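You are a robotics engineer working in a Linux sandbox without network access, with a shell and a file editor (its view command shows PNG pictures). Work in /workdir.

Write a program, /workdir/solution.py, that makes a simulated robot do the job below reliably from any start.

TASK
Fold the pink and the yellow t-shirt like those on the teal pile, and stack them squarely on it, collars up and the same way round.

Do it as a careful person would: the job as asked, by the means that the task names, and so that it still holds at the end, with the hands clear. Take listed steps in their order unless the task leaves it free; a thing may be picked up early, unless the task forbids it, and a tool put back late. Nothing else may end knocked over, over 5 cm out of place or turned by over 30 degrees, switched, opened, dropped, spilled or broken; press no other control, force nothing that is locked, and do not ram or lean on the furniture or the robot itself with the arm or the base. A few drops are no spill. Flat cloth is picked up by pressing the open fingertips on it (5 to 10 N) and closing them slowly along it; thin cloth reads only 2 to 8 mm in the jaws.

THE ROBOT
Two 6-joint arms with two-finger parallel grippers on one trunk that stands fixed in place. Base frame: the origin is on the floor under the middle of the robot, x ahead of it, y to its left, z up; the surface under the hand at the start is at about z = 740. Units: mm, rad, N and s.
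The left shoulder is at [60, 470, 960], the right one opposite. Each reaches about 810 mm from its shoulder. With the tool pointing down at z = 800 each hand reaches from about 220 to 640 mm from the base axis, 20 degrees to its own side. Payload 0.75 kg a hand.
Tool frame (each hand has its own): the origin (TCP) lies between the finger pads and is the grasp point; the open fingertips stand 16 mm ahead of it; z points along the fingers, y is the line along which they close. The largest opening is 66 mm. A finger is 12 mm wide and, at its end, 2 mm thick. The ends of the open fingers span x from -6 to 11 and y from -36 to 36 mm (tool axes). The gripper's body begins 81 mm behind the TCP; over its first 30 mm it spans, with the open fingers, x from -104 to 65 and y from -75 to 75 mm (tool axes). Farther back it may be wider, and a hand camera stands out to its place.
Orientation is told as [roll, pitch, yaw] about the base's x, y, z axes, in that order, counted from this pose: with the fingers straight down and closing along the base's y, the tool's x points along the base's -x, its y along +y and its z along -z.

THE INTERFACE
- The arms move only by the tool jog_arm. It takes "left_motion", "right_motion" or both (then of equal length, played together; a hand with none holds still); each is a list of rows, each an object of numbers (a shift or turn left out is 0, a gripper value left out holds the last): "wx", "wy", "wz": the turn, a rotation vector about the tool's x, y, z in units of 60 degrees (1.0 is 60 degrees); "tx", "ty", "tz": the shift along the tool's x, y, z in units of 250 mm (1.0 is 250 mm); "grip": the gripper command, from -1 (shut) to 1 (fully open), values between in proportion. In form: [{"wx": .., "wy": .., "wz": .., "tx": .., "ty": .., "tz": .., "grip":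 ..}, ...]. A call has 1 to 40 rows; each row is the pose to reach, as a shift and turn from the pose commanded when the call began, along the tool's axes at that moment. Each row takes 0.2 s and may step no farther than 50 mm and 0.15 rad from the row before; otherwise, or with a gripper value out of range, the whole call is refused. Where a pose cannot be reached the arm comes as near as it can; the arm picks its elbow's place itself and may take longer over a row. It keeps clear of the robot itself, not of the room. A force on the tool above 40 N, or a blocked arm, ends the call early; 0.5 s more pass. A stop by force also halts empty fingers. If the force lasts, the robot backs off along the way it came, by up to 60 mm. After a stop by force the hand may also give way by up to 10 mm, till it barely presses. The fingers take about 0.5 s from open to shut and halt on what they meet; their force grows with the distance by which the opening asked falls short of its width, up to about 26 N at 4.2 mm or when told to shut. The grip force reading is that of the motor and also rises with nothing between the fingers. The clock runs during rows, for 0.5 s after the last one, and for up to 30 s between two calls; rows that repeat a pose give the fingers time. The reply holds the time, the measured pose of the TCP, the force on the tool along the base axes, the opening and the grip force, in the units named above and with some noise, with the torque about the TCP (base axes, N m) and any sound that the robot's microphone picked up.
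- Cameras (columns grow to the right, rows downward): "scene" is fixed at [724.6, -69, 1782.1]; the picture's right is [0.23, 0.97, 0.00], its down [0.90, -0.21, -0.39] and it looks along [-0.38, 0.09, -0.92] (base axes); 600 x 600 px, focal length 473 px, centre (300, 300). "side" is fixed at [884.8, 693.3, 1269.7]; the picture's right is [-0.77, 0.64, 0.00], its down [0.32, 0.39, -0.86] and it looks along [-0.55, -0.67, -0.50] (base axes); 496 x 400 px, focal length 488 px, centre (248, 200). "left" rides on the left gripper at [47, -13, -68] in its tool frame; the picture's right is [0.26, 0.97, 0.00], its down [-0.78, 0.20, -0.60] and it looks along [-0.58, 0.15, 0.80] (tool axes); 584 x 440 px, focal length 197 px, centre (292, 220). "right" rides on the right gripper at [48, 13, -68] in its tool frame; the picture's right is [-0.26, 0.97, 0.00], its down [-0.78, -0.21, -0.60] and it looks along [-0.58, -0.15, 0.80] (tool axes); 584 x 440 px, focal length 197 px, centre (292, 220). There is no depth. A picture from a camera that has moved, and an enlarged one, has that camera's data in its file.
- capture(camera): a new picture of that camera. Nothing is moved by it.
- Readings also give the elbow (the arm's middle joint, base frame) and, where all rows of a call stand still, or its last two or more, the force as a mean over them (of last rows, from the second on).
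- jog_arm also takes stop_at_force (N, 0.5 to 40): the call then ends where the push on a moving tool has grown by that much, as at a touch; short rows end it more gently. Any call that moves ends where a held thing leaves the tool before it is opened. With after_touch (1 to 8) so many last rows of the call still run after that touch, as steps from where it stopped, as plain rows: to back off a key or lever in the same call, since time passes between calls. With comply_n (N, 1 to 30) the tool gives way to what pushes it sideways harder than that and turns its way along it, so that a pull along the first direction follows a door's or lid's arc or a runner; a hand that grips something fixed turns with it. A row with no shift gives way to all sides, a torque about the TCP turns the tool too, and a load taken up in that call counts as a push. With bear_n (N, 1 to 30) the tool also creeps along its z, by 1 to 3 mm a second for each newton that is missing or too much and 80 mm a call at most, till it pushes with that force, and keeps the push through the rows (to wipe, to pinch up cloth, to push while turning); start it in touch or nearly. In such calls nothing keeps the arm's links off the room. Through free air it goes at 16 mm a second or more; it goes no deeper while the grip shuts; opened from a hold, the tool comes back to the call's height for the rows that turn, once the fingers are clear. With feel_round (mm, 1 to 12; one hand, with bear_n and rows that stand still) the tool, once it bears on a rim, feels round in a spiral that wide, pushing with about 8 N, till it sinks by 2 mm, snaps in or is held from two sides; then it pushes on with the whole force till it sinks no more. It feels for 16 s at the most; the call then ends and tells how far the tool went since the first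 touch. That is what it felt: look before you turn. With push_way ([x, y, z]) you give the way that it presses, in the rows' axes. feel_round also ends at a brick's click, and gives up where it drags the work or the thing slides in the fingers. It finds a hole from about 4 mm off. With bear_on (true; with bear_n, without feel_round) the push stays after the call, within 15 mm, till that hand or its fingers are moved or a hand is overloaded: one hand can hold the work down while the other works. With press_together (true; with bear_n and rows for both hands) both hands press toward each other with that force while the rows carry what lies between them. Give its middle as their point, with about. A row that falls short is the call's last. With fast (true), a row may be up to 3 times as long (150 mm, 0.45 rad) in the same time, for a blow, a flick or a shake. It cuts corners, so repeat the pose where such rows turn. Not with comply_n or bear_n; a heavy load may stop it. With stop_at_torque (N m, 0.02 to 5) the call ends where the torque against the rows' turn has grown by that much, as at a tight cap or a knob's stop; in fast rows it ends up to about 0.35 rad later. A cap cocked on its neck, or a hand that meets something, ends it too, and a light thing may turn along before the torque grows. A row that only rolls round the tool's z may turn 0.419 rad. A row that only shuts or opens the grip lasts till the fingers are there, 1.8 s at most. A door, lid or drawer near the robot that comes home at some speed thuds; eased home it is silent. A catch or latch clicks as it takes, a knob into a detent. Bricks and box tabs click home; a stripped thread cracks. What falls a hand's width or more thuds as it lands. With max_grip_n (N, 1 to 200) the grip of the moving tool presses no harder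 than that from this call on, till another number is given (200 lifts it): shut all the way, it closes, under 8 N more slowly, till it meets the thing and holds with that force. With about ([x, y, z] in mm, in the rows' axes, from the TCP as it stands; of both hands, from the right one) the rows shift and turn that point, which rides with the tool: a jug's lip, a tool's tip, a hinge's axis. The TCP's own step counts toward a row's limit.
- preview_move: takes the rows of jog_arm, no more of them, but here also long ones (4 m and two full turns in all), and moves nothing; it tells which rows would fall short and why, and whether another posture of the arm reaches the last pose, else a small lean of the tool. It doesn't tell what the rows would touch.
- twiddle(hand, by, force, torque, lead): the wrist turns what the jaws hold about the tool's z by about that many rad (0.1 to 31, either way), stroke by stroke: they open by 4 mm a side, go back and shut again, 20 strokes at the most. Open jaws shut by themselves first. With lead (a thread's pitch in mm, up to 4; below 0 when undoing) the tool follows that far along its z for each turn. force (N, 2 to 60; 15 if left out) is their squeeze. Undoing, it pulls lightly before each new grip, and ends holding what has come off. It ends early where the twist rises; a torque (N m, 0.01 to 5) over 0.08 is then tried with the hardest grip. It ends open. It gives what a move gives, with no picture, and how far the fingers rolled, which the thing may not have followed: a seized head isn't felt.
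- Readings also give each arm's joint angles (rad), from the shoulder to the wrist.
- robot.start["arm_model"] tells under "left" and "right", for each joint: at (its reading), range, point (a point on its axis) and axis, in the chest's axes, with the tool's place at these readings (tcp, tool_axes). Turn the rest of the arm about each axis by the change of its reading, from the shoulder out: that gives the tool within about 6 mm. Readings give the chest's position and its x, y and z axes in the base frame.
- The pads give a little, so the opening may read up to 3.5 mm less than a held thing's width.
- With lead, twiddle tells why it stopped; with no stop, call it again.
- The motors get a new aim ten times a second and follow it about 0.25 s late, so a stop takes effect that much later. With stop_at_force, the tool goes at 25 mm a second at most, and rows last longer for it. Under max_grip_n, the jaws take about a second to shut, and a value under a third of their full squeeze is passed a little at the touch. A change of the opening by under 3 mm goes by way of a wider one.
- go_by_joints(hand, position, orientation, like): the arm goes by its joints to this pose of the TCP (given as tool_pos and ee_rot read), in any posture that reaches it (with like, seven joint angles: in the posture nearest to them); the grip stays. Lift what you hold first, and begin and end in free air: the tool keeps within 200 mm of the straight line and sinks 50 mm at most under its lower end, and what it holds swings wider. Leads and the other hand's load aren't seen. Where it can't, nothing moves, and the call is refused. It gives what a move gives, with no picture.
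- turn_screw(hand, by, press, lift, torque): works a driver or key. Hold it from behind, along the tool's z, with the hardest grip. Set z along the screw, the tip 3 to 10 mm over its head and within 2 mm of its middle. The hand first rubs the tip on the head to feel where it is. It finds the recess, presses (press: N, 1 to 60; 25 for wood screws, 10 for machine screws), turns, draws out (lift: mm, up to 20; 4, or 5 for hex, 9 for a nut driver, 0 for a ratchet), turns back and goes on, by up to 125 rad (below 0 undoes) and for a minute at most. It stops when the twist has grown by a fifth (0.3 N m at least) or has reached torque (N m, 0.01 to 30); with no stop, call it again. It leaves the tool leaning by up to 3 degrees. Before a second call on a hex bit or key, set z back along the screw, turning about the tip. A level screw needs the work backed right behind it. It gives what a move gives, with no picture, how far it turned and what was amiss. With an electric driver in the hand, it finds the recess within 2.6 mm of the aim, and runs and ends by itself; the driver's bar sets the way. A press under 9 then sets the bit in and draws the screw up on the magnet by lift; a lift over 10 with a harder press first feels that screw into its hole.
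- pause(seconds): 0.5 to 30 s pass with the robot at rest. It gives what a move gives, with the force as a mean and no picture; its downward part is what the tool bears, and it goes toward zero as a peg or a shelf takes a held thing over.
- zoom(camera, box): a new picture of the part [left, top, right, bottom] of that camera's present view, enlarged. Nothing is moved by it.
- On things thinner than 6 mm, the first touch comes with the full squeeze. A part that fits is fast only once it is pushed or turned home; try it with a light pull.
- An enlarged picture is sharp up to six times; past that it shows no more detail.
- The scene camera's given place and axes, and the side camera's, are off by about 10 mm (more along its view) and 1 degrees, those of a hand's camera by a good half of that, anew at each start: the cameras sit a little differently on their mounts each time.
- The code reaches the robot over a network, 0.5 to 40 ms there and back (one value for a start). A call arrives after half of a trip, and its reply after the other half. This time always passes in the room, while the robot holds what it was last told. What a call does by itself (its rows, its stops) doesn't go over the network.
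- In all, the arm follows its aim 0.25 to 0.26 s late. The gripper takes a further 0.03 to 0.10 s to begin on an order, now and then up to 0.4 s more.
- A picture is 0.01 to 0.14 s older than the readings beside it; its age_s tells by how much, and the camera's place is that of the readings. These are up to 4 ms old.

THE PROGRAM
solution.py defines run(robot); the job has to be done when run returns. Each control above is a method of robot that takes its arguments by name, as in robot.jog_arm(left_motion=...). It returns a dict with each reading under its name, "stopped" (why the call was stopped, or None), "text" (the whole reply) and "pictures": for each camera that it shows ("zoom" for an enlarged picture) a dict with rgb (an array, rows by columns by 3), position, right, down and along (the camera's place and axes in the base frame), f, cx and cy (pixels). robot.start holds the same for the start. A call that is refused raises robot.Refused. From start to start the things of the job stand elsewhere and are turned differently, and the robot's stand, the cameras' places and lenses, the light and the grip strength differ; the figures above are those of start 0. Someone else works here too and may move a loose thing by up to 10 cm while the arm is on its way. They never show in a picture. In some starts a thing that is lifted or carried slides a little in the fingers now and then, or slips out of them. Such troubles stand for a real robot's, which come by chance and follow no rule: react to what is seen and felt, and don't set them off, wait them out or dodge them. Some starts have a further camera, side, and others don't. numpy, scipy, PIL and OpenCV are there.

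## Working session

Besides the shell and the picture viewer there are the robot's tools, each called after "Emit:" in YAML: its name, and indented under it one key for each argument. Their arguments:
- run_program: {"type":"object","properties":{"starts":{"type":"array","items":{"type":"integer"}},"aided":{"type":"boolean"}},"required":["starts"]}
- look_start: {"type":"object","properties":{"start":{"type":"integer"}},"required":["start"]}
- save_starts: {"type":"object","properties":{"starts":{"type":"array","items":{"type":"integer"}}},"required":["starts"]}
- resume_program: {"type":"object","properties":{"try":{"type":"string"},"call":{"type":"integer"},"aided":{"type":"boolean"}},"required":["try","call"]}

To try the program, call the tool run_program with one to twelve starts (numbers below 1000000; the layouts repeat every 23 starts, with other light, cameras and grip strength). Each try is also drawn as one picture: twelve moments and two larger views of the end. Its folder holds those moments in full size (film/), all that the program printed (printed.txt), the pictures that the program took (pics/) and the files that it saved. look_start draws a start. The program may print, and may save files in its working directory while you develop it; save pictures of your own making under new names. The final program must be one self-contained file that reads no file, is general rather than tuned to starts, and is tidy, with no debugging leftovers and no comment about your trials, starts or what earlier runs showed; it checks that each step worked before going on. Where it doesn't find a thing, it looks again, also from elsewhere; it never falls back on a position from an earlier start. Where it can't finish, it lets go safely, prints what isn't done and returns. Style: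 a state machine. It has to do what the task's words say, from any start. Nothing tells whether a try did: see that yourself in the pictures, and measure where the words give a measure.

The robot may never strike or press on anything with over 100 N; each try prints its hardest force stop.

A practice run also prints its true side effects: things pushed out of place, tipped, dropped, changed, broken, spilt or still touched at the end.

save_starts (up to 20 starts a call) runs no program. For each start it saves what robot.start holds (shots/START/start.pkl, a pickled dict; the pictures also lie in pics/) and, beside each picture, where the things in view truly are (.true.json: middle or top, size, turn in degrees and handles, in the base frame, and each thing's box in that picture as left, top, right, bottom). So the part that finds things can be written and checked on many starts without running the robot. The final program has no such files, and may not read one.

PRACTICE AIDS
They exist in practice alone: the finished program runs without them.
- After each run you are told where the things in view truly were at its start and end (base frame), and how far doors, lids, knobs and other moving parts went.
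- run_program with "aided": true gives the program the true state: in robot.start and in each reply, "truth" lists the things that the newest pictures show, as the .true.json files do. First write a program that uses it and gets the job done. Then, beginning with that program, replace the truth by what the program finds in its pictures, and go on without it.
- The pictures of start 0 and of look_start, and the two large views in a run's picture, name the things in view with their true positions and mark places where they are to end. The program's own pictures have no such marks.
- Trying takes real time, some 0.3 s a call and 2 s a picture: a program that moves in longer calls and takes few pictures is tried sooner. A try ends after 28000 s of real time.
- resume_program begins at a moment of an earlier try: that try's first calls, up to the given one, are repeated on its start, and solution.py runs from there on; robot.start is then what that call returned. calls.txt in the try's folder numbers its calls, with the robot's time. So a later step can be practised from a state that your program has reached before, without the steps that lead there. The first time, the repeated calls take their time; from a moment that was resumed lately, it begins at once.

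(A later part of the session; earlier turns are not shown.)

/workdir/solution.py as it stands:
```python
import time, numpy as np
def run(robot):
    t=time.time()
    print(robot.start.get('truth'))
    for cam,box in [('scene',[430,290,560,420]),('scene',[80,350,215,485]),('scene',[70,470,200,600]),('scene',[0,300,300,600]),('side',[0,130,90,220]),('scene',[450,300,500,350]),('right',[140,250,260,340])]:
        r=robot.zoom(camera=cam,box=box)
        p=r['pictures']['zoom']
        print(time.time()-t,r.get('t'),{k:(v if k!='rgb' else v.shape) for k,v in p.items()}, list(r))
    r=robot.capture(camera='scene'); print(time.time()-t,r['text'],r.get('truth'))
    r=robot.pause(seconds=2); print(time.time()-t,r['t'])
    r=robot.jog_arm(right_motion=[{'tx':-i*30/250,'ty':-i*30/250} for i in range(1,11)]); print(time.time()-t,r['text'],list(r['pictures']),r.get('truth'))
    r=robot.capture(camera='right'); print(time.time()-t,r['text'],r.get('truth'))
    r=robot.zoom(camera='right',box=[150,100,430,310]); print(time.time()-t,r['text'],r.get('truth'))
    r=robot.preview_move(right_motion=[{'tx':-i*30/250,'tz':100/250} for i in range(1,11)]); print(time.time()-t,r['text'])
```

Emit:
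run_program:
  starts: [0]
  aided: true

```text
start 0: the program ran to its end; ended at 5 s after 13 calls; force stops 0; side effects: none; picture: runs/003_start0/film.png
truly, at the start (base frame, mm): pink t-shirt middle [500.0, 438.0, 766.0], its own corners (two of the hem, then the upper outer ends) [[518.0, 437.0, 741.0], [469.0, 482.0, 741.0], [438.0, 510.0, 745.0], [584.0, 386.0, 741.0]], the middle of its top edge [467.0, 548.0, 741.0], 24% lying open; yellow t-shirt middle [464.0, -340.0, 766.0], its own corners (two of the hem, then the upper outer ends) [[450.0, -327.0, 741.0], [456.0, -393.0, 741.0], [460.0, -435.0, 745.0], [437.0, -245.0, 741.0]], the middle of its top edge [413.0, -444.0, 741.0], 24% lying open
truly, at the end (base frame, mm): pink t-shirt middle [500.0, 438.0, 766.0], its own corners (two of the hem, then the upper outer ends) [[518.0, 437.0, 741.0], [469.0, 482.0, 741.0], [438.0, 510.0, 745.0], [584.0, 386.0, 741.0]], the middle of its top edge [467.0, 548.0, 741.0], 24% lying open; yellow t-shirt middle [464.0, -340.0, 766.0], its own corners (two of the hem, then the upper outer ends) [[450.0, -327.0, 741.0], [456.0, -393.0, 741.0], [460.0, -435.0, 745.0], [437.0, -245.0, 741.0]], the middle of its top edge [413.0, -444.0, 741.0], 24% lying open; folded teal t-shirt middle [745.0, -395.0, 771.0], turned -89.0 degrees; folded teal t-shirt middle [755.0, -391.0, 750.0], turned -91.0 degrees
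e': [189.0, 229.0, 21.0], 'yaw': -89.0, 'tilt': 0, 'foot_top_z': [761.0, 782.0]}, {'name': 'folded teal t-shirt', 'centre': [755.0, -391.0, 750.0], 'size': [189.0, 229.0, 21.0], 'yaw': -91.0, 'tilt': 0, 'foot_top_z': [738.0, 762.0]}]
9.090439558029175 taken [{'name': 'pink t-shirt', 'centre': [500.0, 438.0, 766.0], 'corners': [[382.0, 440.0, 745.0], [462.0, 345.0, 771.0], [622.0, 378.0, 747.0], [501.0, 552.0, 748.0]], 'top_z': 813.0, 'own_corners': [[518.0, 437.0, 741.0], [469.0, 482.0, 741.0], [438.0, 510.0, 745.0], [584.0, 386.0, 741.0]], 'lies_open': 0.24, 'neck': [467.0, 548.0, 741.0]}, {'name': 'yellow t-shirt', 'centre': [464.0, -340.0, 766.0], 'corners': [[385.0, -424.0, 748.0], [548.0, -422.0, 745.0], [554.0, -297.0, 771.0], [414.0, -214.0, 747.0]], 'top_z': 813.0, 'own_corners': [[450.0, -327.0, 741.0], [456.0, -393.0, 741.0], [460.0, -435.0, 745.0], [437.0, -245.0, 741.0]], 'lies_open': 0.24, 'neck': [413.0, -444.0, 741.0]}, {'name': 'folded teal t-shirt', 'centre': [745.0, -395.0, 771.0], 'size': [189.0, 229.0, 21.0], 'yaw': -89.0, 'tilt': 0, 'foot_top_z': [761.0, 782.0]}, {'name': 'folded teal t-shirt', 'centre': [755.0, -391.0, 750.0], 'size': [189.0, 229.0, 21.0], 'yaw': -91.0, 'tilt': 0, 'foot_top_z': [738.0, 762.0]}]
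9.673229217529297 2.09 times; it has an f, cx and cy of its own [{'name': 'pink t-shirt', 'centre': [500.0, 438.0, 766.0], 'corners': [[382.0, 440.0, 745.0], [462.0, 345.0, 771.0], [622.0, 378.0, 747.0], [501.0, 552.0, 748.0]], 'top_z': 813.0, 'own_corners': [[518.0, 437.0, 741.0], [469.0, 482.0, 741.0], [438.0, 510.0, 745.0], [584.0, 386.0, 741.0]], 'lies_open': 0.24, 'neck': [467.0, 548.0, 741.0]}, {'name': 'yellow t-shirt', 'centre': [464.0, -340.0, 766.0], 'corners': [[385.0, -424.0, 748.0], [548.0, -422.0, 745.0], [554.0, -297.0, 771.0], [414.0, -214.0, 747.0]], 'top_z': 813.0, 'own_corners': [[450.0, -327.0, 741.0], [456.0, -393.0, 741.0], [460.0, -435.0, 745.0], [437.0, -245.0, 741.0]], 'lies_open': 0.24, 'neck': [413.0, -444.0, 741.0]}, {'name': 'folded teal t-shirt', 'centre': [745.0, -395.0, 771.0], 'size': [189.0, 229.0, 21.0], 'yaw': -89.0, 'tilt': 0, 'foot_top_z': [761.0, 782.0]}, {'name': 'folded teal t-shirt', 'centre': [755.0, -391.0, 750.0], 'size': [189.0, 229.0, 21.0], 'yaw': -91.0, 'tilt': 0, 'foot_top_z': [738.0, 762.0]}]
10.01294469833374 right hand would fall short: row 2, 3, 4, 5, 6, 7, 8, 9, 10 (row 2: the arm is stretched; short by 30.0 mm and 0.0 rad; no clear posture reaches the last pose from here)
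```

```bash
cd /workdir; ls -R runs/003_start0; cat runs/003_start0/calls.txt; cut -c1-500 runs/003_start0/printed.txt; cat > dev/tile.py <<'E'
import sys, cv2, numpy as np, os
def tile(files,out,w=480,cols=4):
    ims=[]
    for f in files:
        im=cv2.imread(f) if isinstance(f,str) else f
        s=w/max(im.shape[:2]); im=cv2.resize(im,None,fx=s,fy=s,interpolation=cv2.INTER_AREA if s<1 else cv2.INTER_CUBIC)
        ims.append(im)
        if isinstance(f,str): cv2.putText(im,os.path.basename(f)[:-4],(5,18),0,.55,(0,0,255),2)
    h=max(i.shape[0] for i in ims); ww=max(i.shape[1] for i in ims)
    cols=min(cols,len(ims))
    rows=-(-len(ims)//cols)
    o=np.zeros((rows*h,cols*ww,3),np.uint8)
    for i,im in enumerate(ims):
        o[i//cols*h:i//cols*h+im.shape[0],i%cols*ww:i%cols*ww+im.shape[1]]=im
    cv2.imwrite(out,o)
if __name__=='__main__':
    tile(sys.argv[3:],'/workdir/view/t.png',int(sys.argv[1]),int(sys.argv[2]))
E
python3 dev/tile.py 600 3 runs/003_start0/pics/*zoom*.png
```

```text
runs/003_start0:
calls.txt
film
film.png
pics
printed.txt
solution.py

runs/003_start0/film:
00_0s.png
01_0s.png
02_0s.png
03_0s.png
04_0s.png
05_0s.png
06_5s.png
07_5s.png
08_5s.png
09_5s.png
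10_5s.png
11_5s.png

runs/003_start0/pics:
000_left.json
000_left.png
000_right.json
000_right.png
000_scene.json
000_scene.png
000_side.json
000_side.png
001_zoom.json
001_zoom.png
002_zoom.json
002_zoom.png
003_zoom.json
003_zoom.png
004_zoom.json
004_zoom.png
005_zoom.json
005_zoom.png
006_zoom.json
006_zoom.png
007_zoom.json
007_zoom.png
008_scene.json
008_scene.png
011_right.json
011_right.png
012_zoom.json
012_zoom.png
1 0.1 s zoom
2 0.1 s zoom
3 0.1 s zoom
4 0.2 s zoom
5 0.2 s zoom
6 0.2 s zoom
7 0.3 s zoom
8 0.3 s capture
9 2.9 s pause
10 5.3 s jog_arm
11 5.3 s capture
12 5.3 s zoom
13 5.3 s preview_move
[{'name': 'pink t-shirt', 'centre': [500.0, 438.0, 766.0], 'corners': [[382.0, 440.0, 745.0], [462.0, 345.0, 771.0], [622.0, 378.0, 747.0], [501.0, 552.0, 748.0]], 'top_z': 813.0, 'own_corners': [[518.0, 437.0, 741.0], [469.0, 482.0, 741.0], [438.0, 510.0, 745.0], [584.0, 386.0, 741.0]], 'lies_open': 0.24, 'neck': [467.0, 548.0, 741.0]}, {'name': 'yellow t-shirt', 'centre': [464.0, -340.0, 766.0], 'corners': [[385.0, -424.0, 748.0], [548.0, -422.0, 745.0], [554.0, -297.0, 771.0], [414.0, -214.0,
0.7649524211883545 None {'position': array([ 724.6,  -69. , 1782.1]), 'right': array([0.2264, 0.974 , 0.    ]), 'down': array([ 0.8955, -0.2081, -0.3934]), 'along': array([-0.3832,  0.089 , -0.9194]), 'f': 2182.7, 'cx': -600.0, 'cy': 46.2, 'age_s': 0.019, 'rgb': (600, 600, 3)} ['stopped', 'text', '4.62 times; it has an f, cx and cy of its own', 'truth', 'pictures']
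1.3308343887329102 None {'position': array([ 724.6,  -69. , 1782.1]), 'right': array([0.2264, 0.974 , 0.    ]), 'down': array([ 0.8955, -0.2081, -0.3934]), 'along': array([-0.3832,  0.089 , -0.9194]), 'f': 2101.8, 'cx': 977.8, 'cy': -222.2, 'age_s': 0.016, 'rgb': (600, 600, 3)} ['stopped', 'text', '4.44 times; it has an f, cx and cy of its own', 'truth', 'pictures']
1.874694585800171 None {'position': array([ 724.6,  -69. , 1782.1]), 'right': array([0.2264, 0.974 , 0.    ]), 'down': array([ 0.8955, -0.2081, -0.3934]), 'along': array([-0.3832,  0.089 , -0.9194]), 'f': 2182.7, 'cx': 1061.5, 'cy': -784.6, 'age_s': 0.023, 'rgb': (600, 600, 3)} ['stopped', 'text', '4.62 times; it has an f, cx and cy of its own', 'truth', 'pictures']
2.4610652923583984 None {'position': array([ 724.6,  -69. , 1782.1]), 'right': array([0.2264, 0.974 , 0.    ]), 'down': array([ 0.8955, -0.2081, -0.3934]), 'along': array([-0.3832,  0.089 , -0.9194]), 'f': 945.8, 'cx': 600.0, 'cy': 0.0, 'age_s': 0.02, 'rgb': (600, 600, 3)} ['stopped', 'text', '2.00 times; it has an f, cx and cy of its own', 'truth', 'pictures']
2.887294292449951 None {'position': array([ 884.8,  693.3, 1269.7]), 'right': array([-0.7707,  0.6372,  0.    ]), 'down': array([ 0.3208,  0.388 , -0.864 ]), 'along': array([-0.5506, -0.6659, -0.5035]), 'f': 2170.6, 'cx': 1102.2, 'cy': 311.1, 'age_s': 0.024, 'rgb': (400, 496, 3)} ['stopped', 'text', '4.44 times; it has an f, cx and cy of its own', 'truth', 'pictures']
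3.577455520629883 None {'position': array([ 724.6,  -69. , 1782.1]), 'right': array([0.2264, 0.974 , 0.    ]), 'down': array([ 0.8955, -0.2081, -0.3934]), 'along': array([-0.3832,  0.089 , -0.9194]), 'f': 5675.0, 'cx': -1800.0, 'cy': 0.0, 'age_s': 0.046, 'rgb': (600, 600, 3)} ['stopped', 'text', '12.00 times; it has an f, cx and cy of its own', 'truth', 'pictures']
4.2726733684539795 None {'position': array([ 302. ,  -26.6, 1034. ]), 'right': array([ 0.2494,  0.9681, -0.0219]), 'down': array([ 0.7864, -0.1893,  0.5879]), 'along': array([ 0.565 , -0.1639, -0.8087]), 'f': 959.1, 'cx': 739.7, 'cy': -145.0, 'age_s': 0.023, 'rgb': (440, 584, 3)} ['stopped', 'text', '4.87 times; it has an f, cx and cy of its own', 'truth', 'pictures']
4.998429775238037 taken [{'name': 'pink t-shirt', 'centre': [500.0, 438.0, 766.0], 'corners': [[382.0, 440.0, 745.0], [462.0, 345.0, 771.0], [622.0, 378.0, 747.0], [501.0, 552.0, 748.0]], 'top_z': 813.0, 'own_corners': [[518.0, 437.0, 741.0], [469.0, 482.0, 741.0], [438.0, 510.0, 745.0], [584.0, 386.0, 741.0]], 'lies_open': 0.24, 'neck': [467.0, 548.0, 741.0]}, {'name': 'yellow t-shirt', 'centre': [464.0, -340.0, 766.0], 'corners': [[385.0, -424.0, 748.0], [548.0, -422.0, 745.0], [554.0, -297.0,
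6.5769171714782715 2.9
8.247419118881226 t: 5.3
left_tool_pos: [371.9, 292.4, 1017.5]
left_ee_rot: [0.009, 0.018, -0.002]
left_contact_force: [-2.7, 1.2, -1.1]
left_ft_torque: [0.0, -0.11, 0.0]
left_gripper_width: 65.9
left_finger_force: 0.1
left_joint angles: [0.518, 0.021, 0.0, 1.688, 0.002, 1.454, 0.515]
left_elbow: [117.9, 438.2, 1258.5]
right_tool_pos: [591.2, -281.0, 967.7]
right_ee_rot: [-0.003, 0.023, 0.0]
right_contact_force: [-8.1, -3.1, -0.5]
right_ft_torque: [-0.05, -0.05, -0.09]
right_gripper_width: 66.1
right_finger_force: 0.0
right_joint angles: [0.34, 0.983, 0.0, 0.279, 0.005, 1.902, 0.342]
right_elbow: [328.1, -377.3, 1076.8]
right hand out of reach, approached as far as the arm can: row 9 (row 9: the arm is stretched; short by 39.0 mm and 0.0 rad)
right joints allow a turn about the tool's z of: [2.618, -3.316]
chest position: [-0.1, -0.2, 960.1]
chest axes: [[1.0, 0.0, 0.0], [0.0, 1.0, 0.0], [0.0, 0.0, 1.0]] [] [{'name': 'pink t-shirt', 'centre': [500.0, 438.0, 766.0], 'corners': [[382.0, 440.0, 745.0], [462.0, 345.0, 771.0], [622.0, 378.0, 747.0], [501.0, 552.0, 748.0]], 'top_z': 813.0, 'own_corners': [[518.0, 437.0, 741.0], [469.0, 482.0, 741.0], [438.0, 510.0, 745.0], [584.0, 386.0, 741.0]], 'lies_open': 0.24, 'neck': [467.0, 548.0, 741.0]}, {'name': 'yellow t-shirt', 'centre': [464.0, -340.0, 766.0], 'corners': [[385.0, -424.0, 748.
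9.090439558029175 taken [{'name': 'pink t-shirt', 'centre': [500.0, 438.0, 766.0], 'corners': [[382.0, 440.0, 745.0], [462.0, 345.0, 771.0], [622.0, 378.0, 747.0], [501.0, 552.0, 748.0]], 'top_z': 813.0, 'own_corners': [[518.0, 437.0, 741.0], [469.0, 482.0, 741.0], [438.0, 510.0, 745.0], [584.0, 386.0, 741.0]], 'lies_open': 0.24, 'neck': [467.0, 548.0, 741.0]}, {'name': 'yellow t-shirt', 'centre': [464.0, -340.0, 766.0], 'corners': [[385.0, -424.0, 748.0], [548.0, -422.0, 745.0], [554.0, -297.0,
9.673229217529297 2.09 times; it has an f, cx and cy of its own [{'name': 'pink t-shirt', 'centre': [500.0, 438.0, 766.0], 'corners': [[382.0, 440.0, 745.0], [462.0, 345.0, 771.0], [622.0, 378.0, 747.0], [501.0, 552.0, 748.0]], 'top_z': 813.0, 'own_corners': [[518.0, 437.0, 741.0], [469.0, 482.0, 741.0], [438.0, 510.0, 745.0], [584.0, 386.0, 741.0]], 'lies_open': 0.24, 'neck': [467.0, 548.0, 741.0]}, {'name': 'yellow t-shirt', 'centre': [464.0, -340.0, 766.0], 'corners': [[385.0, -424.0, 748.0],
10.01294469833374 right hand would fall short: row 2, 3, 4, 5, 6, 7, 8, 9, 10 (row 2: the arm is stretched; short by 30.0 mm and 0.0 rad; no clear posture reaches the last pose from here)
```

View /workdir/view/t.png

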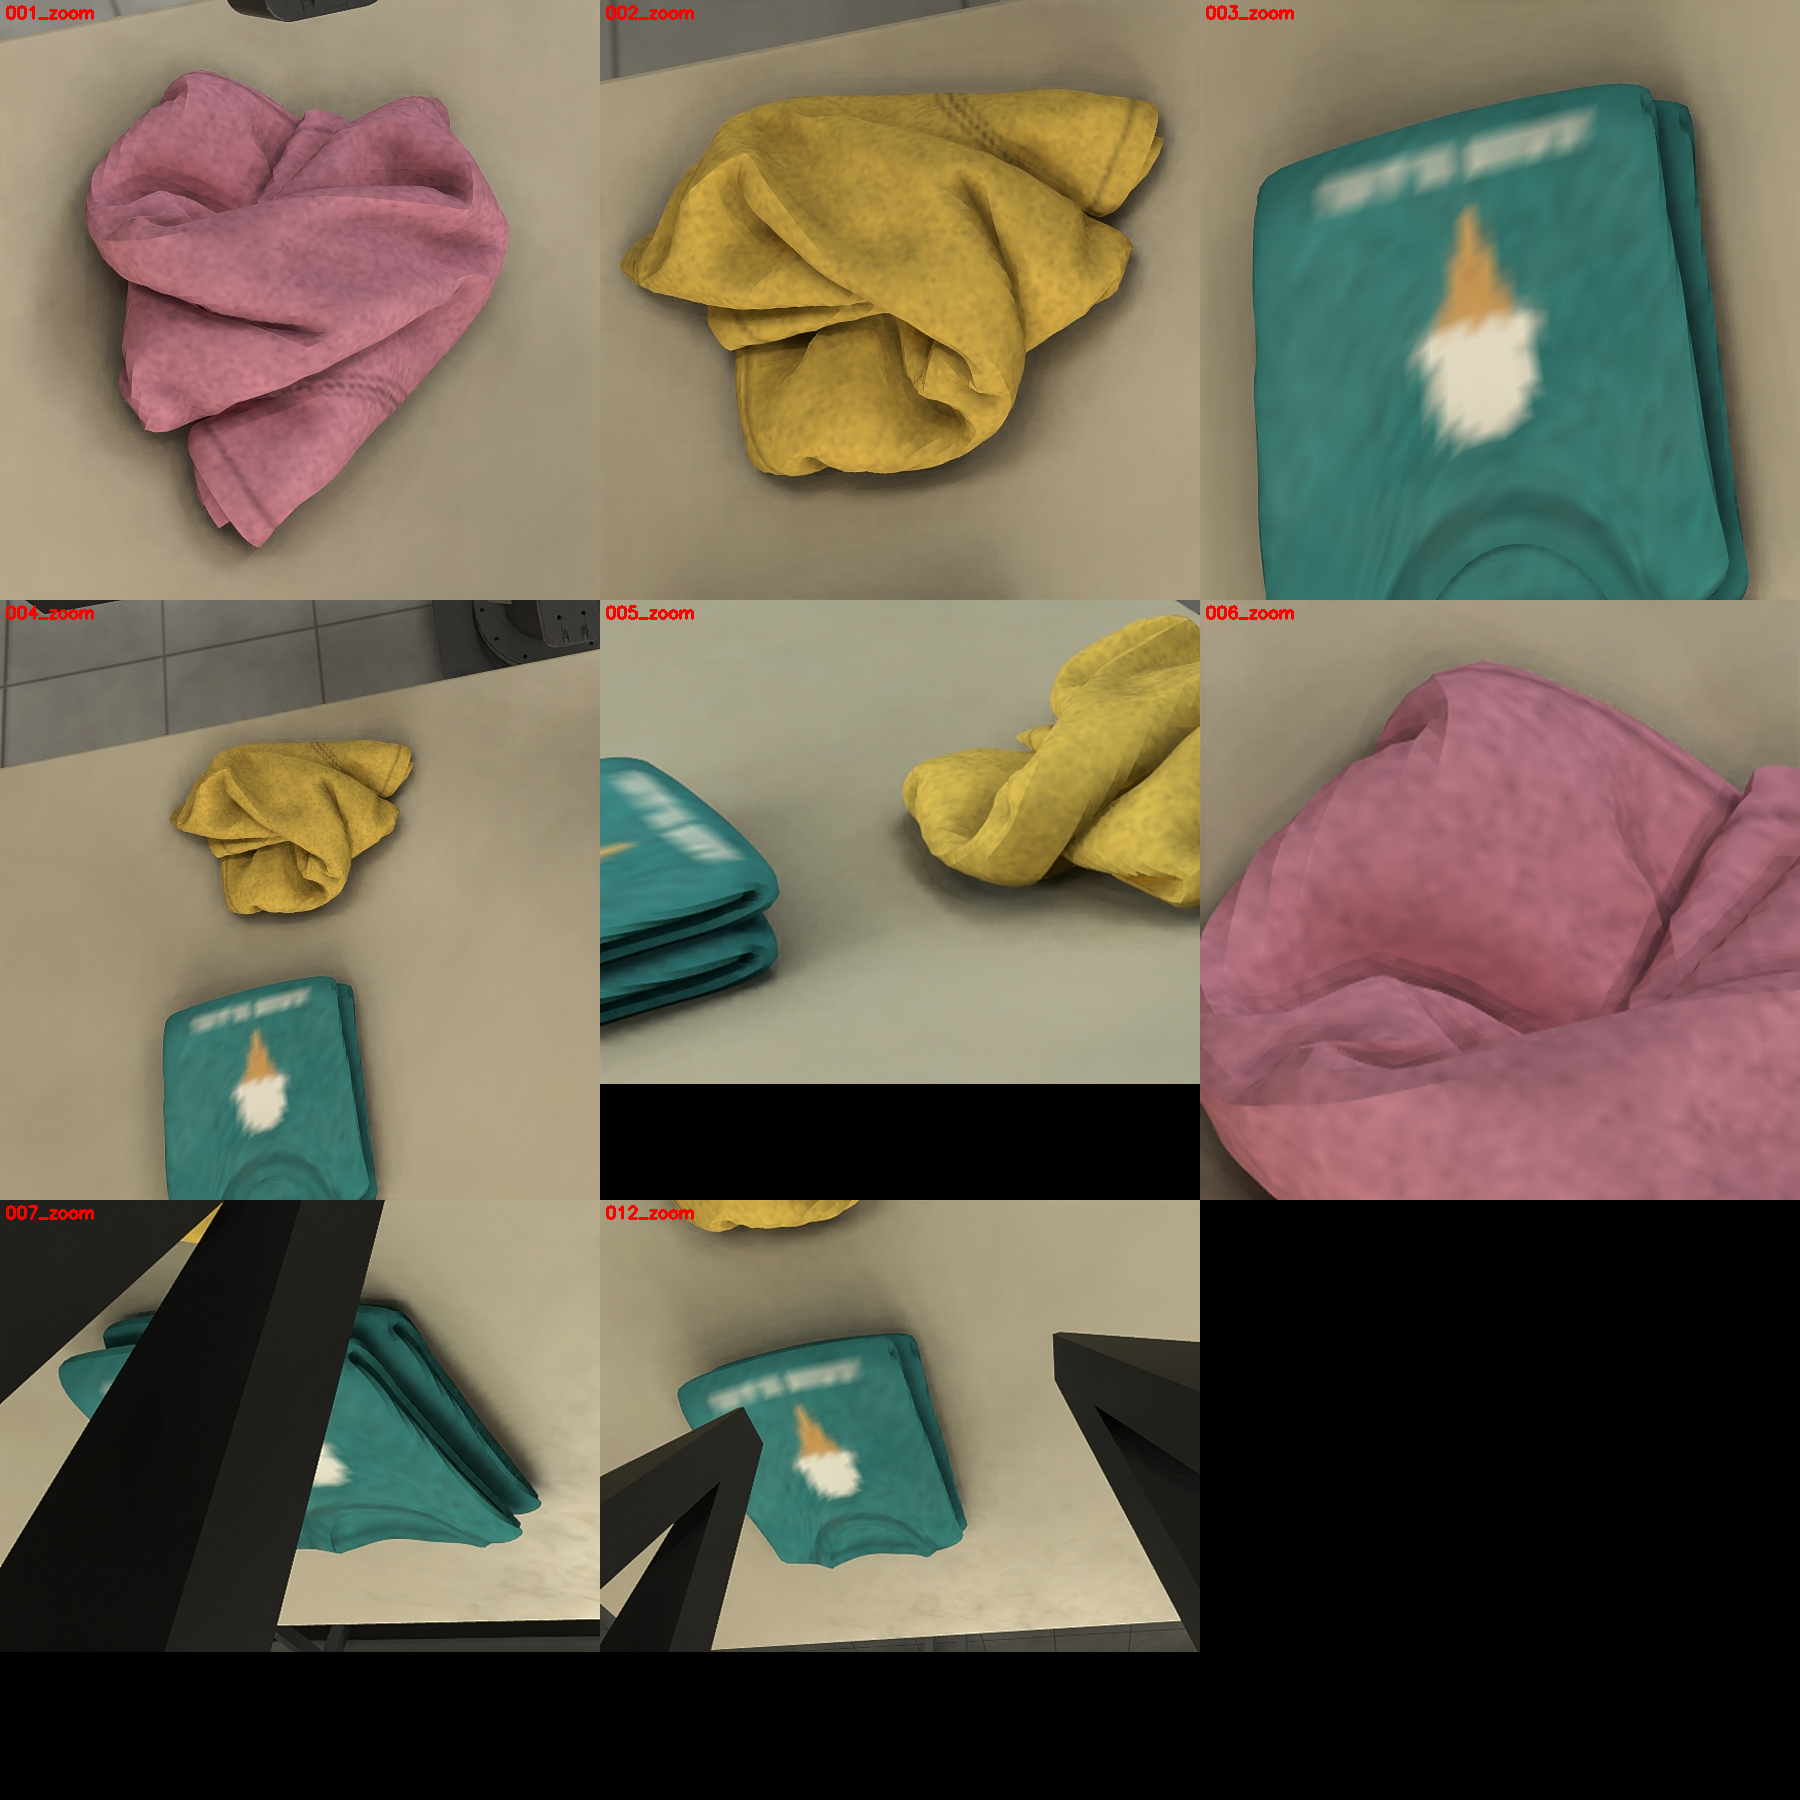

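View /workdir/runs/003_start0/film.png

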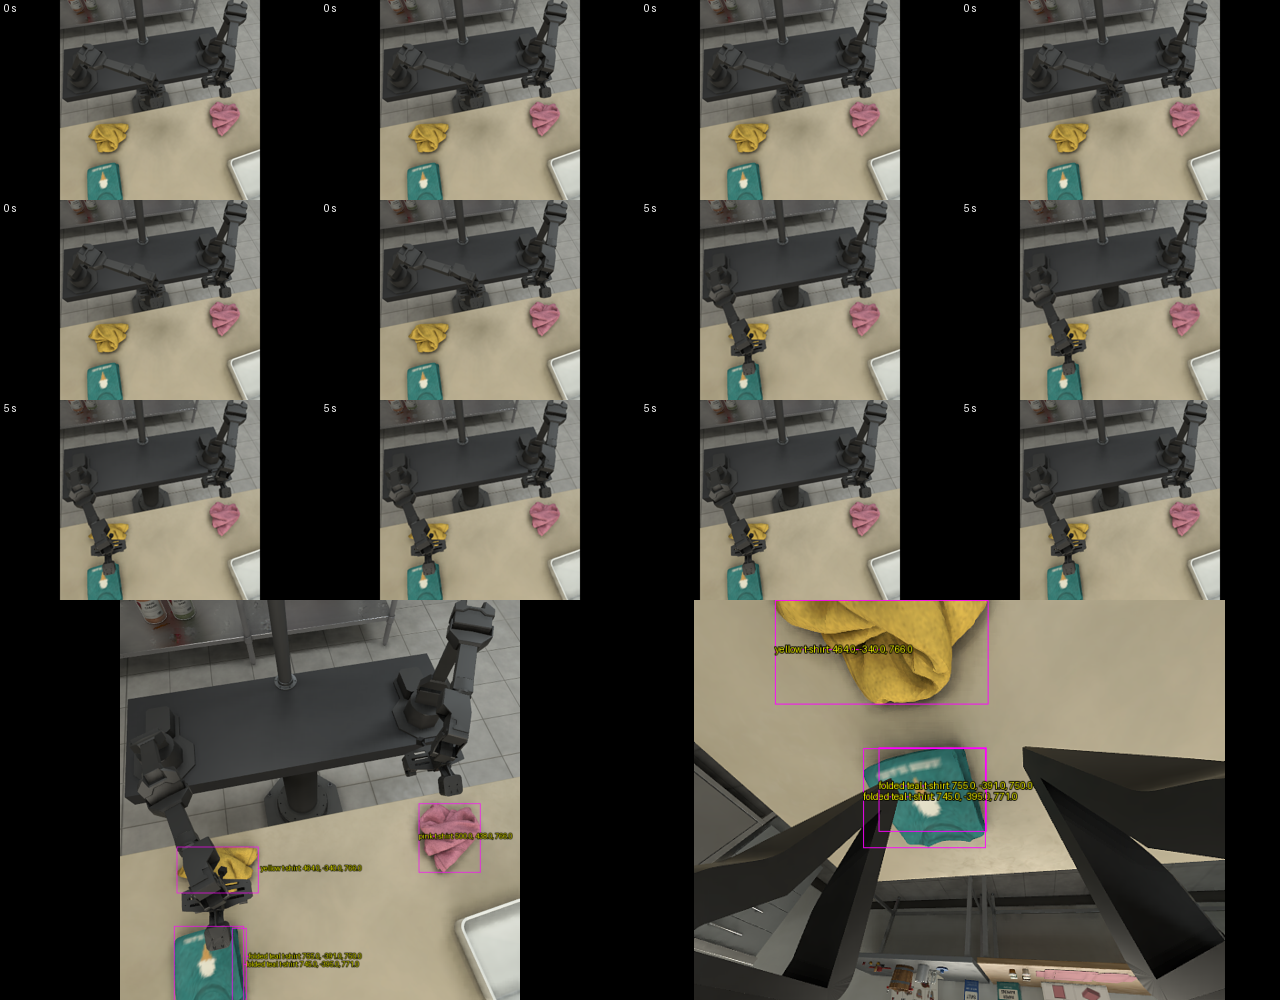

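```bash
cd /workdir; cat > dev/top.py <<'E'
import pickle, numpy as np, cv2, json, glob
def proj(p,P):
    d=P-p['position']; z=d@p['along']
    return np.stack([p['cx']+p['f']*(d@p['right'])/z,p['cy']+p['f']*(d@p['down'])/z],-1)
ims=[]
for s in range(24):
    d=pickle.load(open(f'shots/{s}/start.pkl','rb'))
    p=d['pictures']['scene']
    X,Y=np.meshgrid(np.arange(1150,50,-4.),np.arange(800,-800,-4.),indexing='ij')
    def top(z):
        uv=proj(p,np.stack([X,Y,X*0+z],-1)).astype(np.float32)
        return cv2.remap(p['rgb'],uv[...,0],uv[...,1],cv2.INTER_LINEAR)
    im=top(740)
    h=cv2.cvtColor(top(780),cv2.COLOR_RGB2HSV)
    m=(h[...,0]>70)&(h[...,0]<100)&(h[...,1]>90)&(h[...,2]>50)
    tr={}
    for f in glob.glob(f'shots/{s}/pics/*.true.json'):
        for t in json.load(open(f))['things']:
            if 'teal' in t['name'] or 'bask' in t['name']: tr[tuple(t['centre'])]=t['yaw']
    print(s,X[m].min(),X[m].max(),Y[m].min(),Y[m].max(),tr,d['pictures']['side']['position'],d['left_tool_pos'],d['right_tool_pos'])
    im=im[...,::-1].copy()
    for sy in (470,-470):
        for r in (598,739): cv2.circle(im,(int((800-sy)/4),int((1150-60)/4)),r//4,(255,0,0) if sy>0 else (0,0,255),1)
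    cv2.putText(im,str(s),(10,30),0,1,(0,0,255),2)
    ims.append(im)
cv2.imwrite('view/t.png',np.vstack([np.hstack(ims[r*4:r*4+4]) for r in range(6)]))
E
python3 dev/top.py
```

```text
0 634.0 834.0 -484.0 -304.0 {} [ 884.8  693.3 1269.7] [371.8, 292.5, 1017.3] [348.4, -40.7, 965.6]
1 594.0 802.0 -412.0 -236.0 {} [1524.2 -353.5 1132.4] [418.9, 357.3, 995.4] [351.2, -13.9, 999.2]
2 578.0 794.0 -432.0 -248.0 {} [ 727.8 -758.5 1154.7] [306.8, 344.8, 1033.3] [285.9, 16.0, 964.7]
3 750.0 966.0 -468.0 -280.0 {} [1167.2 -485.8 1226.1] [360.7, 212.4, 1040.3] [348.9, -42.4, 965.1]
4 710.0 918.0 -428.0 -252.0 {} [ 935.8 -715.2 1202. ] [341.9, 241.5, 1069.8] [346.2, -66.7, 1007.9]
5 574.0 794.0 -408.0 -224.0 {} [1106.2 -422.9 1081.1] [431.9, 403.2, 1064.6] [350.0, -30.8, 965.1]
6 482.0 698.0 -528.0 -344.0 {} [ 929.4  501.2 1088.6] [361.1, 210.0, 1029.4] [349.0, -44.1, 965.4]
7 638.0 846.0 -448.0 -272.0 {} [ 829.3 -751.4 1201.1] [397.6, 353.7, 1082.6] [341.1, -87.8, 966.4]
8 446.0 658.0 -492.0 -300.0 {(670.0, 550.0, 775.0): -85.0} [ 970.2 -371.7 1261.8] [369.8, 443.3, 990.7] [285.9, -25.9, 994.2]
9 634.0 846.0 -456.0 -272.0 {} [1069.4 -500.  1225.8] [401.0, 353.1, 1019.1] [346.6, -63.1, 1007.8]
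10 482.0 702.0 -640.0 -456.0 {} [1066.4 -324.7 1225. ] [274.4, 93.1, 1084.7] [367.9, -197.4, 987.8]
11 534.0 750.0 -460.0 -280.0 {(770.0, 550.0, 775.0): -85.0} [ 237.1  848.4 1259.1] [450.0, 367.1, 990.2] [349.3, -37.6, 965.2]
12 630.0 846.0 -472.0 -288.0 {} [1002.1 -558.1 1298.2] [339.5, 308.9, 1061.5] [347.7, -49.7, 965.3]
13 534.0 718.0 -484.0 -300.0 {} [1093.6  230.9 1197. ] [321.5, 319.5, 993.1] [347.3, -50.7, 965.9]
14 550.0 758.0 -484.0 -312.0 {} [ 995.2  958.  1194.3] [398.7, 282.6, 1027.9] [345.5, -64.9, 997.1]
15 574.0 786.0 -524.0 -344.0 {} [ 947.9 -661.6 1107. ] [308.4, 174.4, 1095.3] [346.3, -58.4, 965.3]
16 494.0 682.0 -416.0 -252.0 {} [ 934.3 -509.4 1197.1] [359.5, 380.9, 1075.2] [282.7, 42.5, 964.2]
17 578.0 790.0 -520.0 -340.0 {} [1093.2 -320.4 1256.4] [359.3, 213.2, 1049.5] [275.4, -85.7, 1048.9]
18 694.0 906.0 -520.0 -336.0 {} [1213.4  363.2 1156.3] [313.2, 165.0, 1036.8] [338.7, -94.9, 966.4]
19 622.0 838.0 -588.0 -400.0 {} [1235.5  101.1 1097.3] [260.4, 129.0, 1090.0] [323.6, -140.3, 987.8]
20 726.0 946.0 -492.0 -312.0 {} [1346.4  919.2 1122.3] [432.5, 308.1, 990.7] [284.5, -46.3, 1022.1]
21 602.0 818.0 -568.0 -380.0 {} [1266.6   -4.  1083.2] [326.8, 135.0, 1045.7] [271.4, -98.7, 1072.7]
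22 450.0 666.0 -676.0 -492.0 {} [1267.1  381.4 1315.3] [349.7, 43.5, 997.8] [365.0, -289.0, 1049.8]
23 622.0 742.0 -420.0 -308.0 {} [1223.5  249.4 1183.7] [385.3, 345.9, 1032.0] [283.1, -51.7, 1055.8]
```

View /workdir/view/t.png

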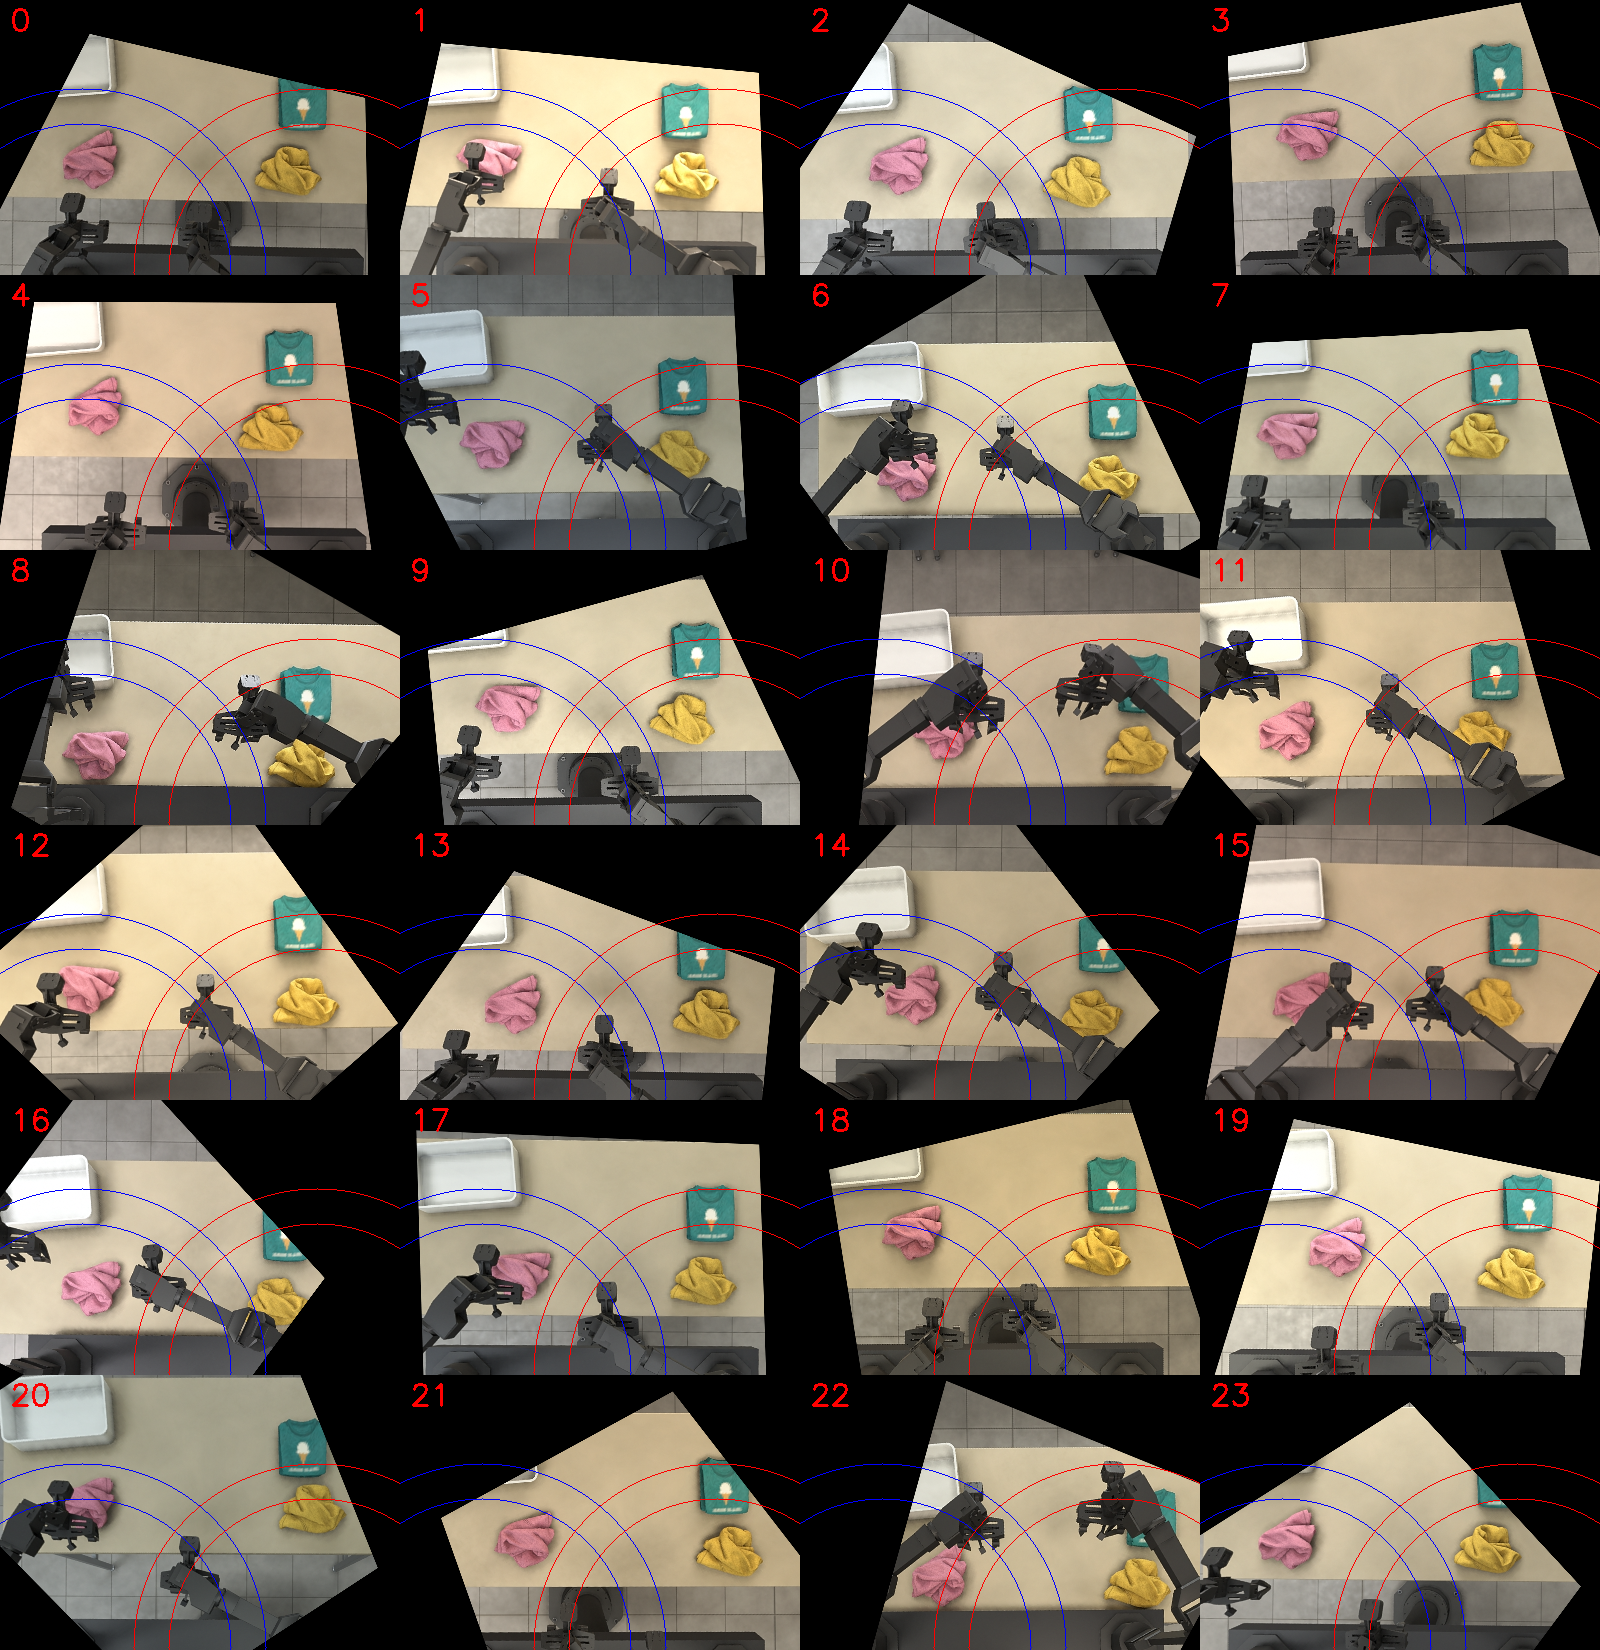

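```bash
cd /workdir; cat > dev/lib.py <<'E'
import time
import numpy as np, cv2
from scipy.spatial.transform import Rotation as Rot, Slerp
np.set_printoptions(precision=1, suppress=True, linewidth=200)
R0 = np.diag([-1., 1., -1.])
HANDS = ('left', 'right')
SH = {'left': np.array([60., 470., 960.]), 'right': np.array([60., -470., 960.])}
TZ = 740.
def V(*a): return np.array(a, float)
def unit(v): return np.asarray(v, float) / (np.linalg.norm(v) + 1e-12)
def frame(z, y):
    z = unit(z); y = unit(np.asarray(y, float) - z * np.dot(y, z))
    return np.stack([np.cross(y, z), y, z], 1)
def ori(head, tilt, roll=0.):
    """fingers lean by tilt toward heading head; roll about the fingers (deg)"""
    return Rot.from_euler('z', head, degrees=True).as_matrix() @ Rot.from_euler('y', -tilt, degrees=True).as_matrix() @ Rot.from_euler('z', roll, degrees=True).as_matrix() @ R0
def heading(h, p):
    return np.degrees(np.arctan2(p[1] - SH[h][1], p[0] - SH[h][0]))
def proj(p, P):
    d = np.asarray(P, float) - p['position']; z = d @ p['along']
    return np.stack([p['cx'] + p['f'] * (d @ p['right']) / z, p['cy'] + p['f'] * (d @ p['down']) / z], -1)
def ray(p, uv):
    uv = np.asarray(uv, float)
    return p['along'] + ((uv[..., :1] - p['cx']) * p['right'] + (uv[..., 1:] - p['cy']) * p['down']) / p['f']
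def unproj(p, uv, z):
    r = ray(p, uv)
    return p['position'] + r * ((z - p['position'][2]) / r[..., 2:])
class Bot:
    def __init__(s, robot):
        s.r = robot; s.last = robot.start; s.t0 = time.time()
        if 'left_tool_pos' not in s.last: s.last = robot.pause(seconds=0.5)
        s.cmd = {h: s.meas(h) for h in HANDS}
        s.cams = {}
    def meas(s, h):
        return V(*s.last[h + '_tool_pos']), Rot.from_euler('xyz', s.last[h + '_ee_rot']).as_matrix() @ R0
    def report(s, tag, hands=HANDS):
        L = s.last
        o = f"[{time.time()-s.t0:.0f}|{L['t']}] {tag}"
        for h in hands:
            p, R = s.meas(h)
            o += f" {h[0]}:{p} e{p - s.cmd[h][0]} a{np.degrees(Rot.from_matrix(R @ s.cmd[h][1].T).magnitude()):.1f} F{V(*L[h+'_contact_force'])} w{L[h+'_gripper_width']}"
        ex = [l for l in L['text'].split('\n') if not l.startswith(('t:', 'left_', 'right_', 'chest')) and 'joints allow' not in l]
        print(o, L['stopped'] or '', ex or '')
    def play(s, paths, tag='', **kw):
        """paths: hand -> list of (p, R, grip or None)"""
        n = max(len(v) for v in paths.values())
        for i in range(0, n, 40):
            args = {}
            for h, path in paths.items():
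                path = (path + [path[-1]] * n)[:n][i:i + 40]
                p0, Rc = s.cmd[h]; rows = []
                for p, R, g in path:
                    t = Rc.T @ (p - p0) / 250; w = Rot.from_matrix(Rc.T @ R).as_rotvec() / (np.pi / 3)
                    row = dict(zip(('tx', 'ty', 'tz', 'wx', 'wy', 'wz'), map(float, (*t, *w))))
                    if g is not None: row['grip'] = float(g)
                    rows.append(row)
                args[h + '_motion'] = rows
                s.cmd[h] = (np.array(path[-1][0], float), path[-1][1])
            s.last = s.r.jog_arm(**args, **kw)
            s.report(tag, list(paths))
            if s.last['stopped'] or 'out of reach' in s.last['text']:
                for h in paths: s.cmd[h] = s.meas(h)
                return False
        return True
    def path(s, goals_list, step=45., turn=0.14):
        """goals_list: list of dicts hand -> (p, R[, grip])"""
        hands = sorted({h for g in goals_list for h in g if h in HANDS})
        cur = {h: s.cmd[h] for h in hands}; out = {h: [] for h in hands}
        for g in goals_list:
            tg = {}
            for h in hands:
                a = tuple(g.get(h, ())) + (None,) * 3
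                tg[h] = (cur[h][0] if a[0] is None else V(*a[0]), cur[h][1] if a[1] is None else a[1], a[2])
            rv = {h: Rot.from_matrix(tg[h][1] @ cur[h][1].T).as_rotvec() for h in hands}
            n = int(max([g.get('n', 1)] + [np.ceil(max(np.linalg.norm(tg[h][0] - cur[h][0]) / g.get('step', step), np.linalg.norm(rv[h]) / turn)) for h in hands]))
            for h in hands:
                for k in range(1, n + 1):
                    out[h].append((cur[h][0] + (tg[h][0] - cur[h][0]) * k / n, Rot.from_rotvec(rv[h] * k / n).as_matrix() @ cur[h][1], tg[h][2]))
                cur[h] = tg[h][:2]
        return out
    def go(s, *goals, tag='', step=45., turn=.14, **kw):
        return s.play(s.path(goals, step, turn), tag, **kw)
    def grip(s, hands, vals, tag='grip', **kw):
        return s.play({h: [(*s.cmd[h], g) for g in vals] for h in hands}, tag, **kw)
    def cap(s, cam):
        r = s.r.capture(camera=cam); s.truth = r.get('truth'); s.cams[cam] = r['pictures'][cam]
        return s.cams[cam]
    def zoom_at(s, cam, P, size):
        if cam not in s.cams or cam in HANDS: s.cap(cam)
        p = s.cams[cam]; u, v = proj(p, P); H, W = p['rgb'].shape[:2]
        r = min(size / 2 * p['f'] / np.linalg.norm(P - p['position']), H / 2); rx = r * W / H
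        u = np.clip(u, rx, W - rx); v = np.clip(v, r, H - r)
        r = s.r.zoom(camera=cam, box=[int(u - rx), int(v - r), int(u + rx), int(v + r)]); s.truth = r.get('truth')
        return r['pictures']['zoom']
    def tr(s, name):
        for t in s.truth or []:
            if t['name'].startswith(name):
                print('   TRUE', {k: t.get(k) for k in ('centre', 'own_corners', 'neck', 'lies_open', 'top_z')}); return t
E
cat > dev/x.sh <<'E'
#!/bin/bash
cat /workdir/dev/lib.py - > /workdir/solution.py
python3 -m py_compile /workdir/solution.py
E
chmod +x dev/x.sh; dev/x.sh <<'E'
def run(robot):
    b=Bot(robot); h='left'
    P=V(590,385,0); R=ori(heading(h,P),15,-25)
    b.go({h:(P+V(0,0,850),R),'right':((250,-400,1100),ori(0,30))},tag='above')
    b.cap('left')
    for z in (780,765,760,756,752,748,744):
        b.go({h:(P+V(0,0,z),R)},{'n':2},tag='down')
    b.cap('left')
    b.grip([h],np.linspace(.8,-1,10))
    b.cap('left')
    b.go({h:(P+V(0,0,900),R)},tag='lift')
    b.cap('left'); b.cap('side')
    b.go({h:((480,300,1350),ori(-20,70))},{h:((480,50,1350),ori(-45,70))},tag='lift')
    robot.pause(seconds=2)
    b.cap('scene'); b.tr('pink'); b.cap('side'); b.cap('left')
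    b.go({'right':((350,-330,1000),ori(70,50))},tag='look')
    b.cap('right'); b.tr('pink')
E
```

```text
(no output)
```

Emit:
run_program:
  starts: [0]
  aided: true

```text
start 0: the program ran to its end; ended at 24 s after 22 calls; force stops 0; side effects: pink shirt is still touched; picture: runs/004_start0/film.png
truly, at the start (base frame, mm): pink t-shirt middle [500.0, 438.0, 766.0], its own corners (two of the hem, then the upper outer ends) [[518.0, 437.0, 741.0], [469.0, 482.0, 741.0], [438.0, 510.0, 745.0], [584.0, 386.0, 741.0]], the middle of its top edge [467.0, 548.0, 741.0], 24% lying open; yellow t-shirt middle [464.0, -340.0, 766.0], its own corners (two of the hem, then the upper outer ends) [[450.0, -327.0, 741.0], [456.0, -393.0, 741.0], [460.0, -435.0, 745.0], [437.0, -245.0, 741.0]], the middle of its top edge [413.0, -444.0, 741.0], 24% lying open
truly, at the end (base frame, mm): pink t-shirt middle [472.0, 86.0, 1108.0], its own corners (two of the hem, then the upper outer ends) [[551.0, 73.0, 1059.0], [427.0, 36.0, 896.0], [426.0, 131.0, 899.0], [489.0, 72.0, 1319.0]], the middle of its top edge [531.0, 105.0, 1120.0], 11% lying open; yellow t-shirt middle [464.0, -340.0, 766.0], its own corners (two of the hem, then the upper outer ends) [[450.0, -327.0, 741.0], [456.0, -393.0, 741.0], [460.0, -435.0, 745.0], [437.0, -245.0, 741.0]], the middle of its top edge [413.0, -444.0, 741.0], 24% lying open
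[1|2.4] above l:[585.4 383.7 850.3] e[-4.6 -1.3  0.3] a0.7 F[-10.5   1.1   1.1] w65.9 r:[ 249.1 -398.8 1100. ] e[-0.9  1.2  0. ] a1.2 F[1.5 2.4 4.2] w66.1  
[4|3.8] down l:[591.5 383.3 783.5] e[ 1.5 -1.7  3.5] a0.5 F[-1.9  0.2  3.9] w65.9  
[7|4.9] down l:[591.7 383.3 768.8] e[ 1.7 -1.7  3.8] a0.5 F[-1.3  0.   3.8] w65.9  
[11|6.0] down l:[591.5 383.5 763.8] e[ 1.5 -1.5  3.8] a0.5 F[-1.5  0.5  3.9] w65.9  
[14|7.2] down l:[591.5 383.5 761.1] e[ 1.5 -1.5  5.1] a0.6 F[-5.1  0.3  5.1] w65.9  
[18|8.3] down l:[592.6 382.8 760.6] e[ 2.6 -2.2  8.6] a0.9 F[-10.3   1.9  10.3] w65.9  
[22|9.4] down l:[594.4 382.5 760.2] e[ 4.4 -2.5 12.2] a1.3 F[-9.3  1.4 13.6] w65.9  
[25|10.5] down l:[596.5 382.  760. ] e[ 6.5 -3.  16. ] a1.6 F[-8.2  1.9 16.2] w65.9  
[37|13.5] grip l:[597.  374.4 760.1] e[  7.  -10.6  16.1] a1.6 F[-8.2 -0.4 15. ] w4.9  
[44|14.8] lift l:[586.  381.9 885.1] e[ -4.   -3.1 -14.9] a1.8 F[ 0.2 -0.7 -4.8] w4.8  
[72|18.9] lift l:[ 480.3   62.5 1346.5] e[ 0.3 12.5 -3.5] a1.9 F[-5.6  2.9 -4.1] w4.8  ['left hand out of reach, approached as far as the arm can: row 17 (row 17: the arm is stretched; short by 14.0 mm and 0.017 rad)']
   TRUE {'centre': [470.0, 86.0, 1108.0], 'own_corners': [[548.0, 73.0, 1058.0], [425.0, 34.0, 896.0], [423.0, 133.0, 899.0], [489.0, 72.0, 1319.0]], 'neck': [530.0, 105.0, 1120.0], 'lies_open': 0.12, 'top_z': 1361.0}
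[100|24.1] look r:[ 344.9 -329.4  998.7] e[-5.1  0.6 -1.3] a0.8 F[-6.2  1.6 -1.4] w66.1  
   TRUE {'centre': [472.0, 86.0, 1108.0], 'own_corners': [[551.0, 73.0, 1059.0], [427.0, 36.0, 896.0], [426.0, 131.0, 899.0], [489.0, 72.0, 1319.0]], 'neck': [531.0, 105.0, 1120.0], 'lies_open': 0.11, 'top_z': 1362.0}
```

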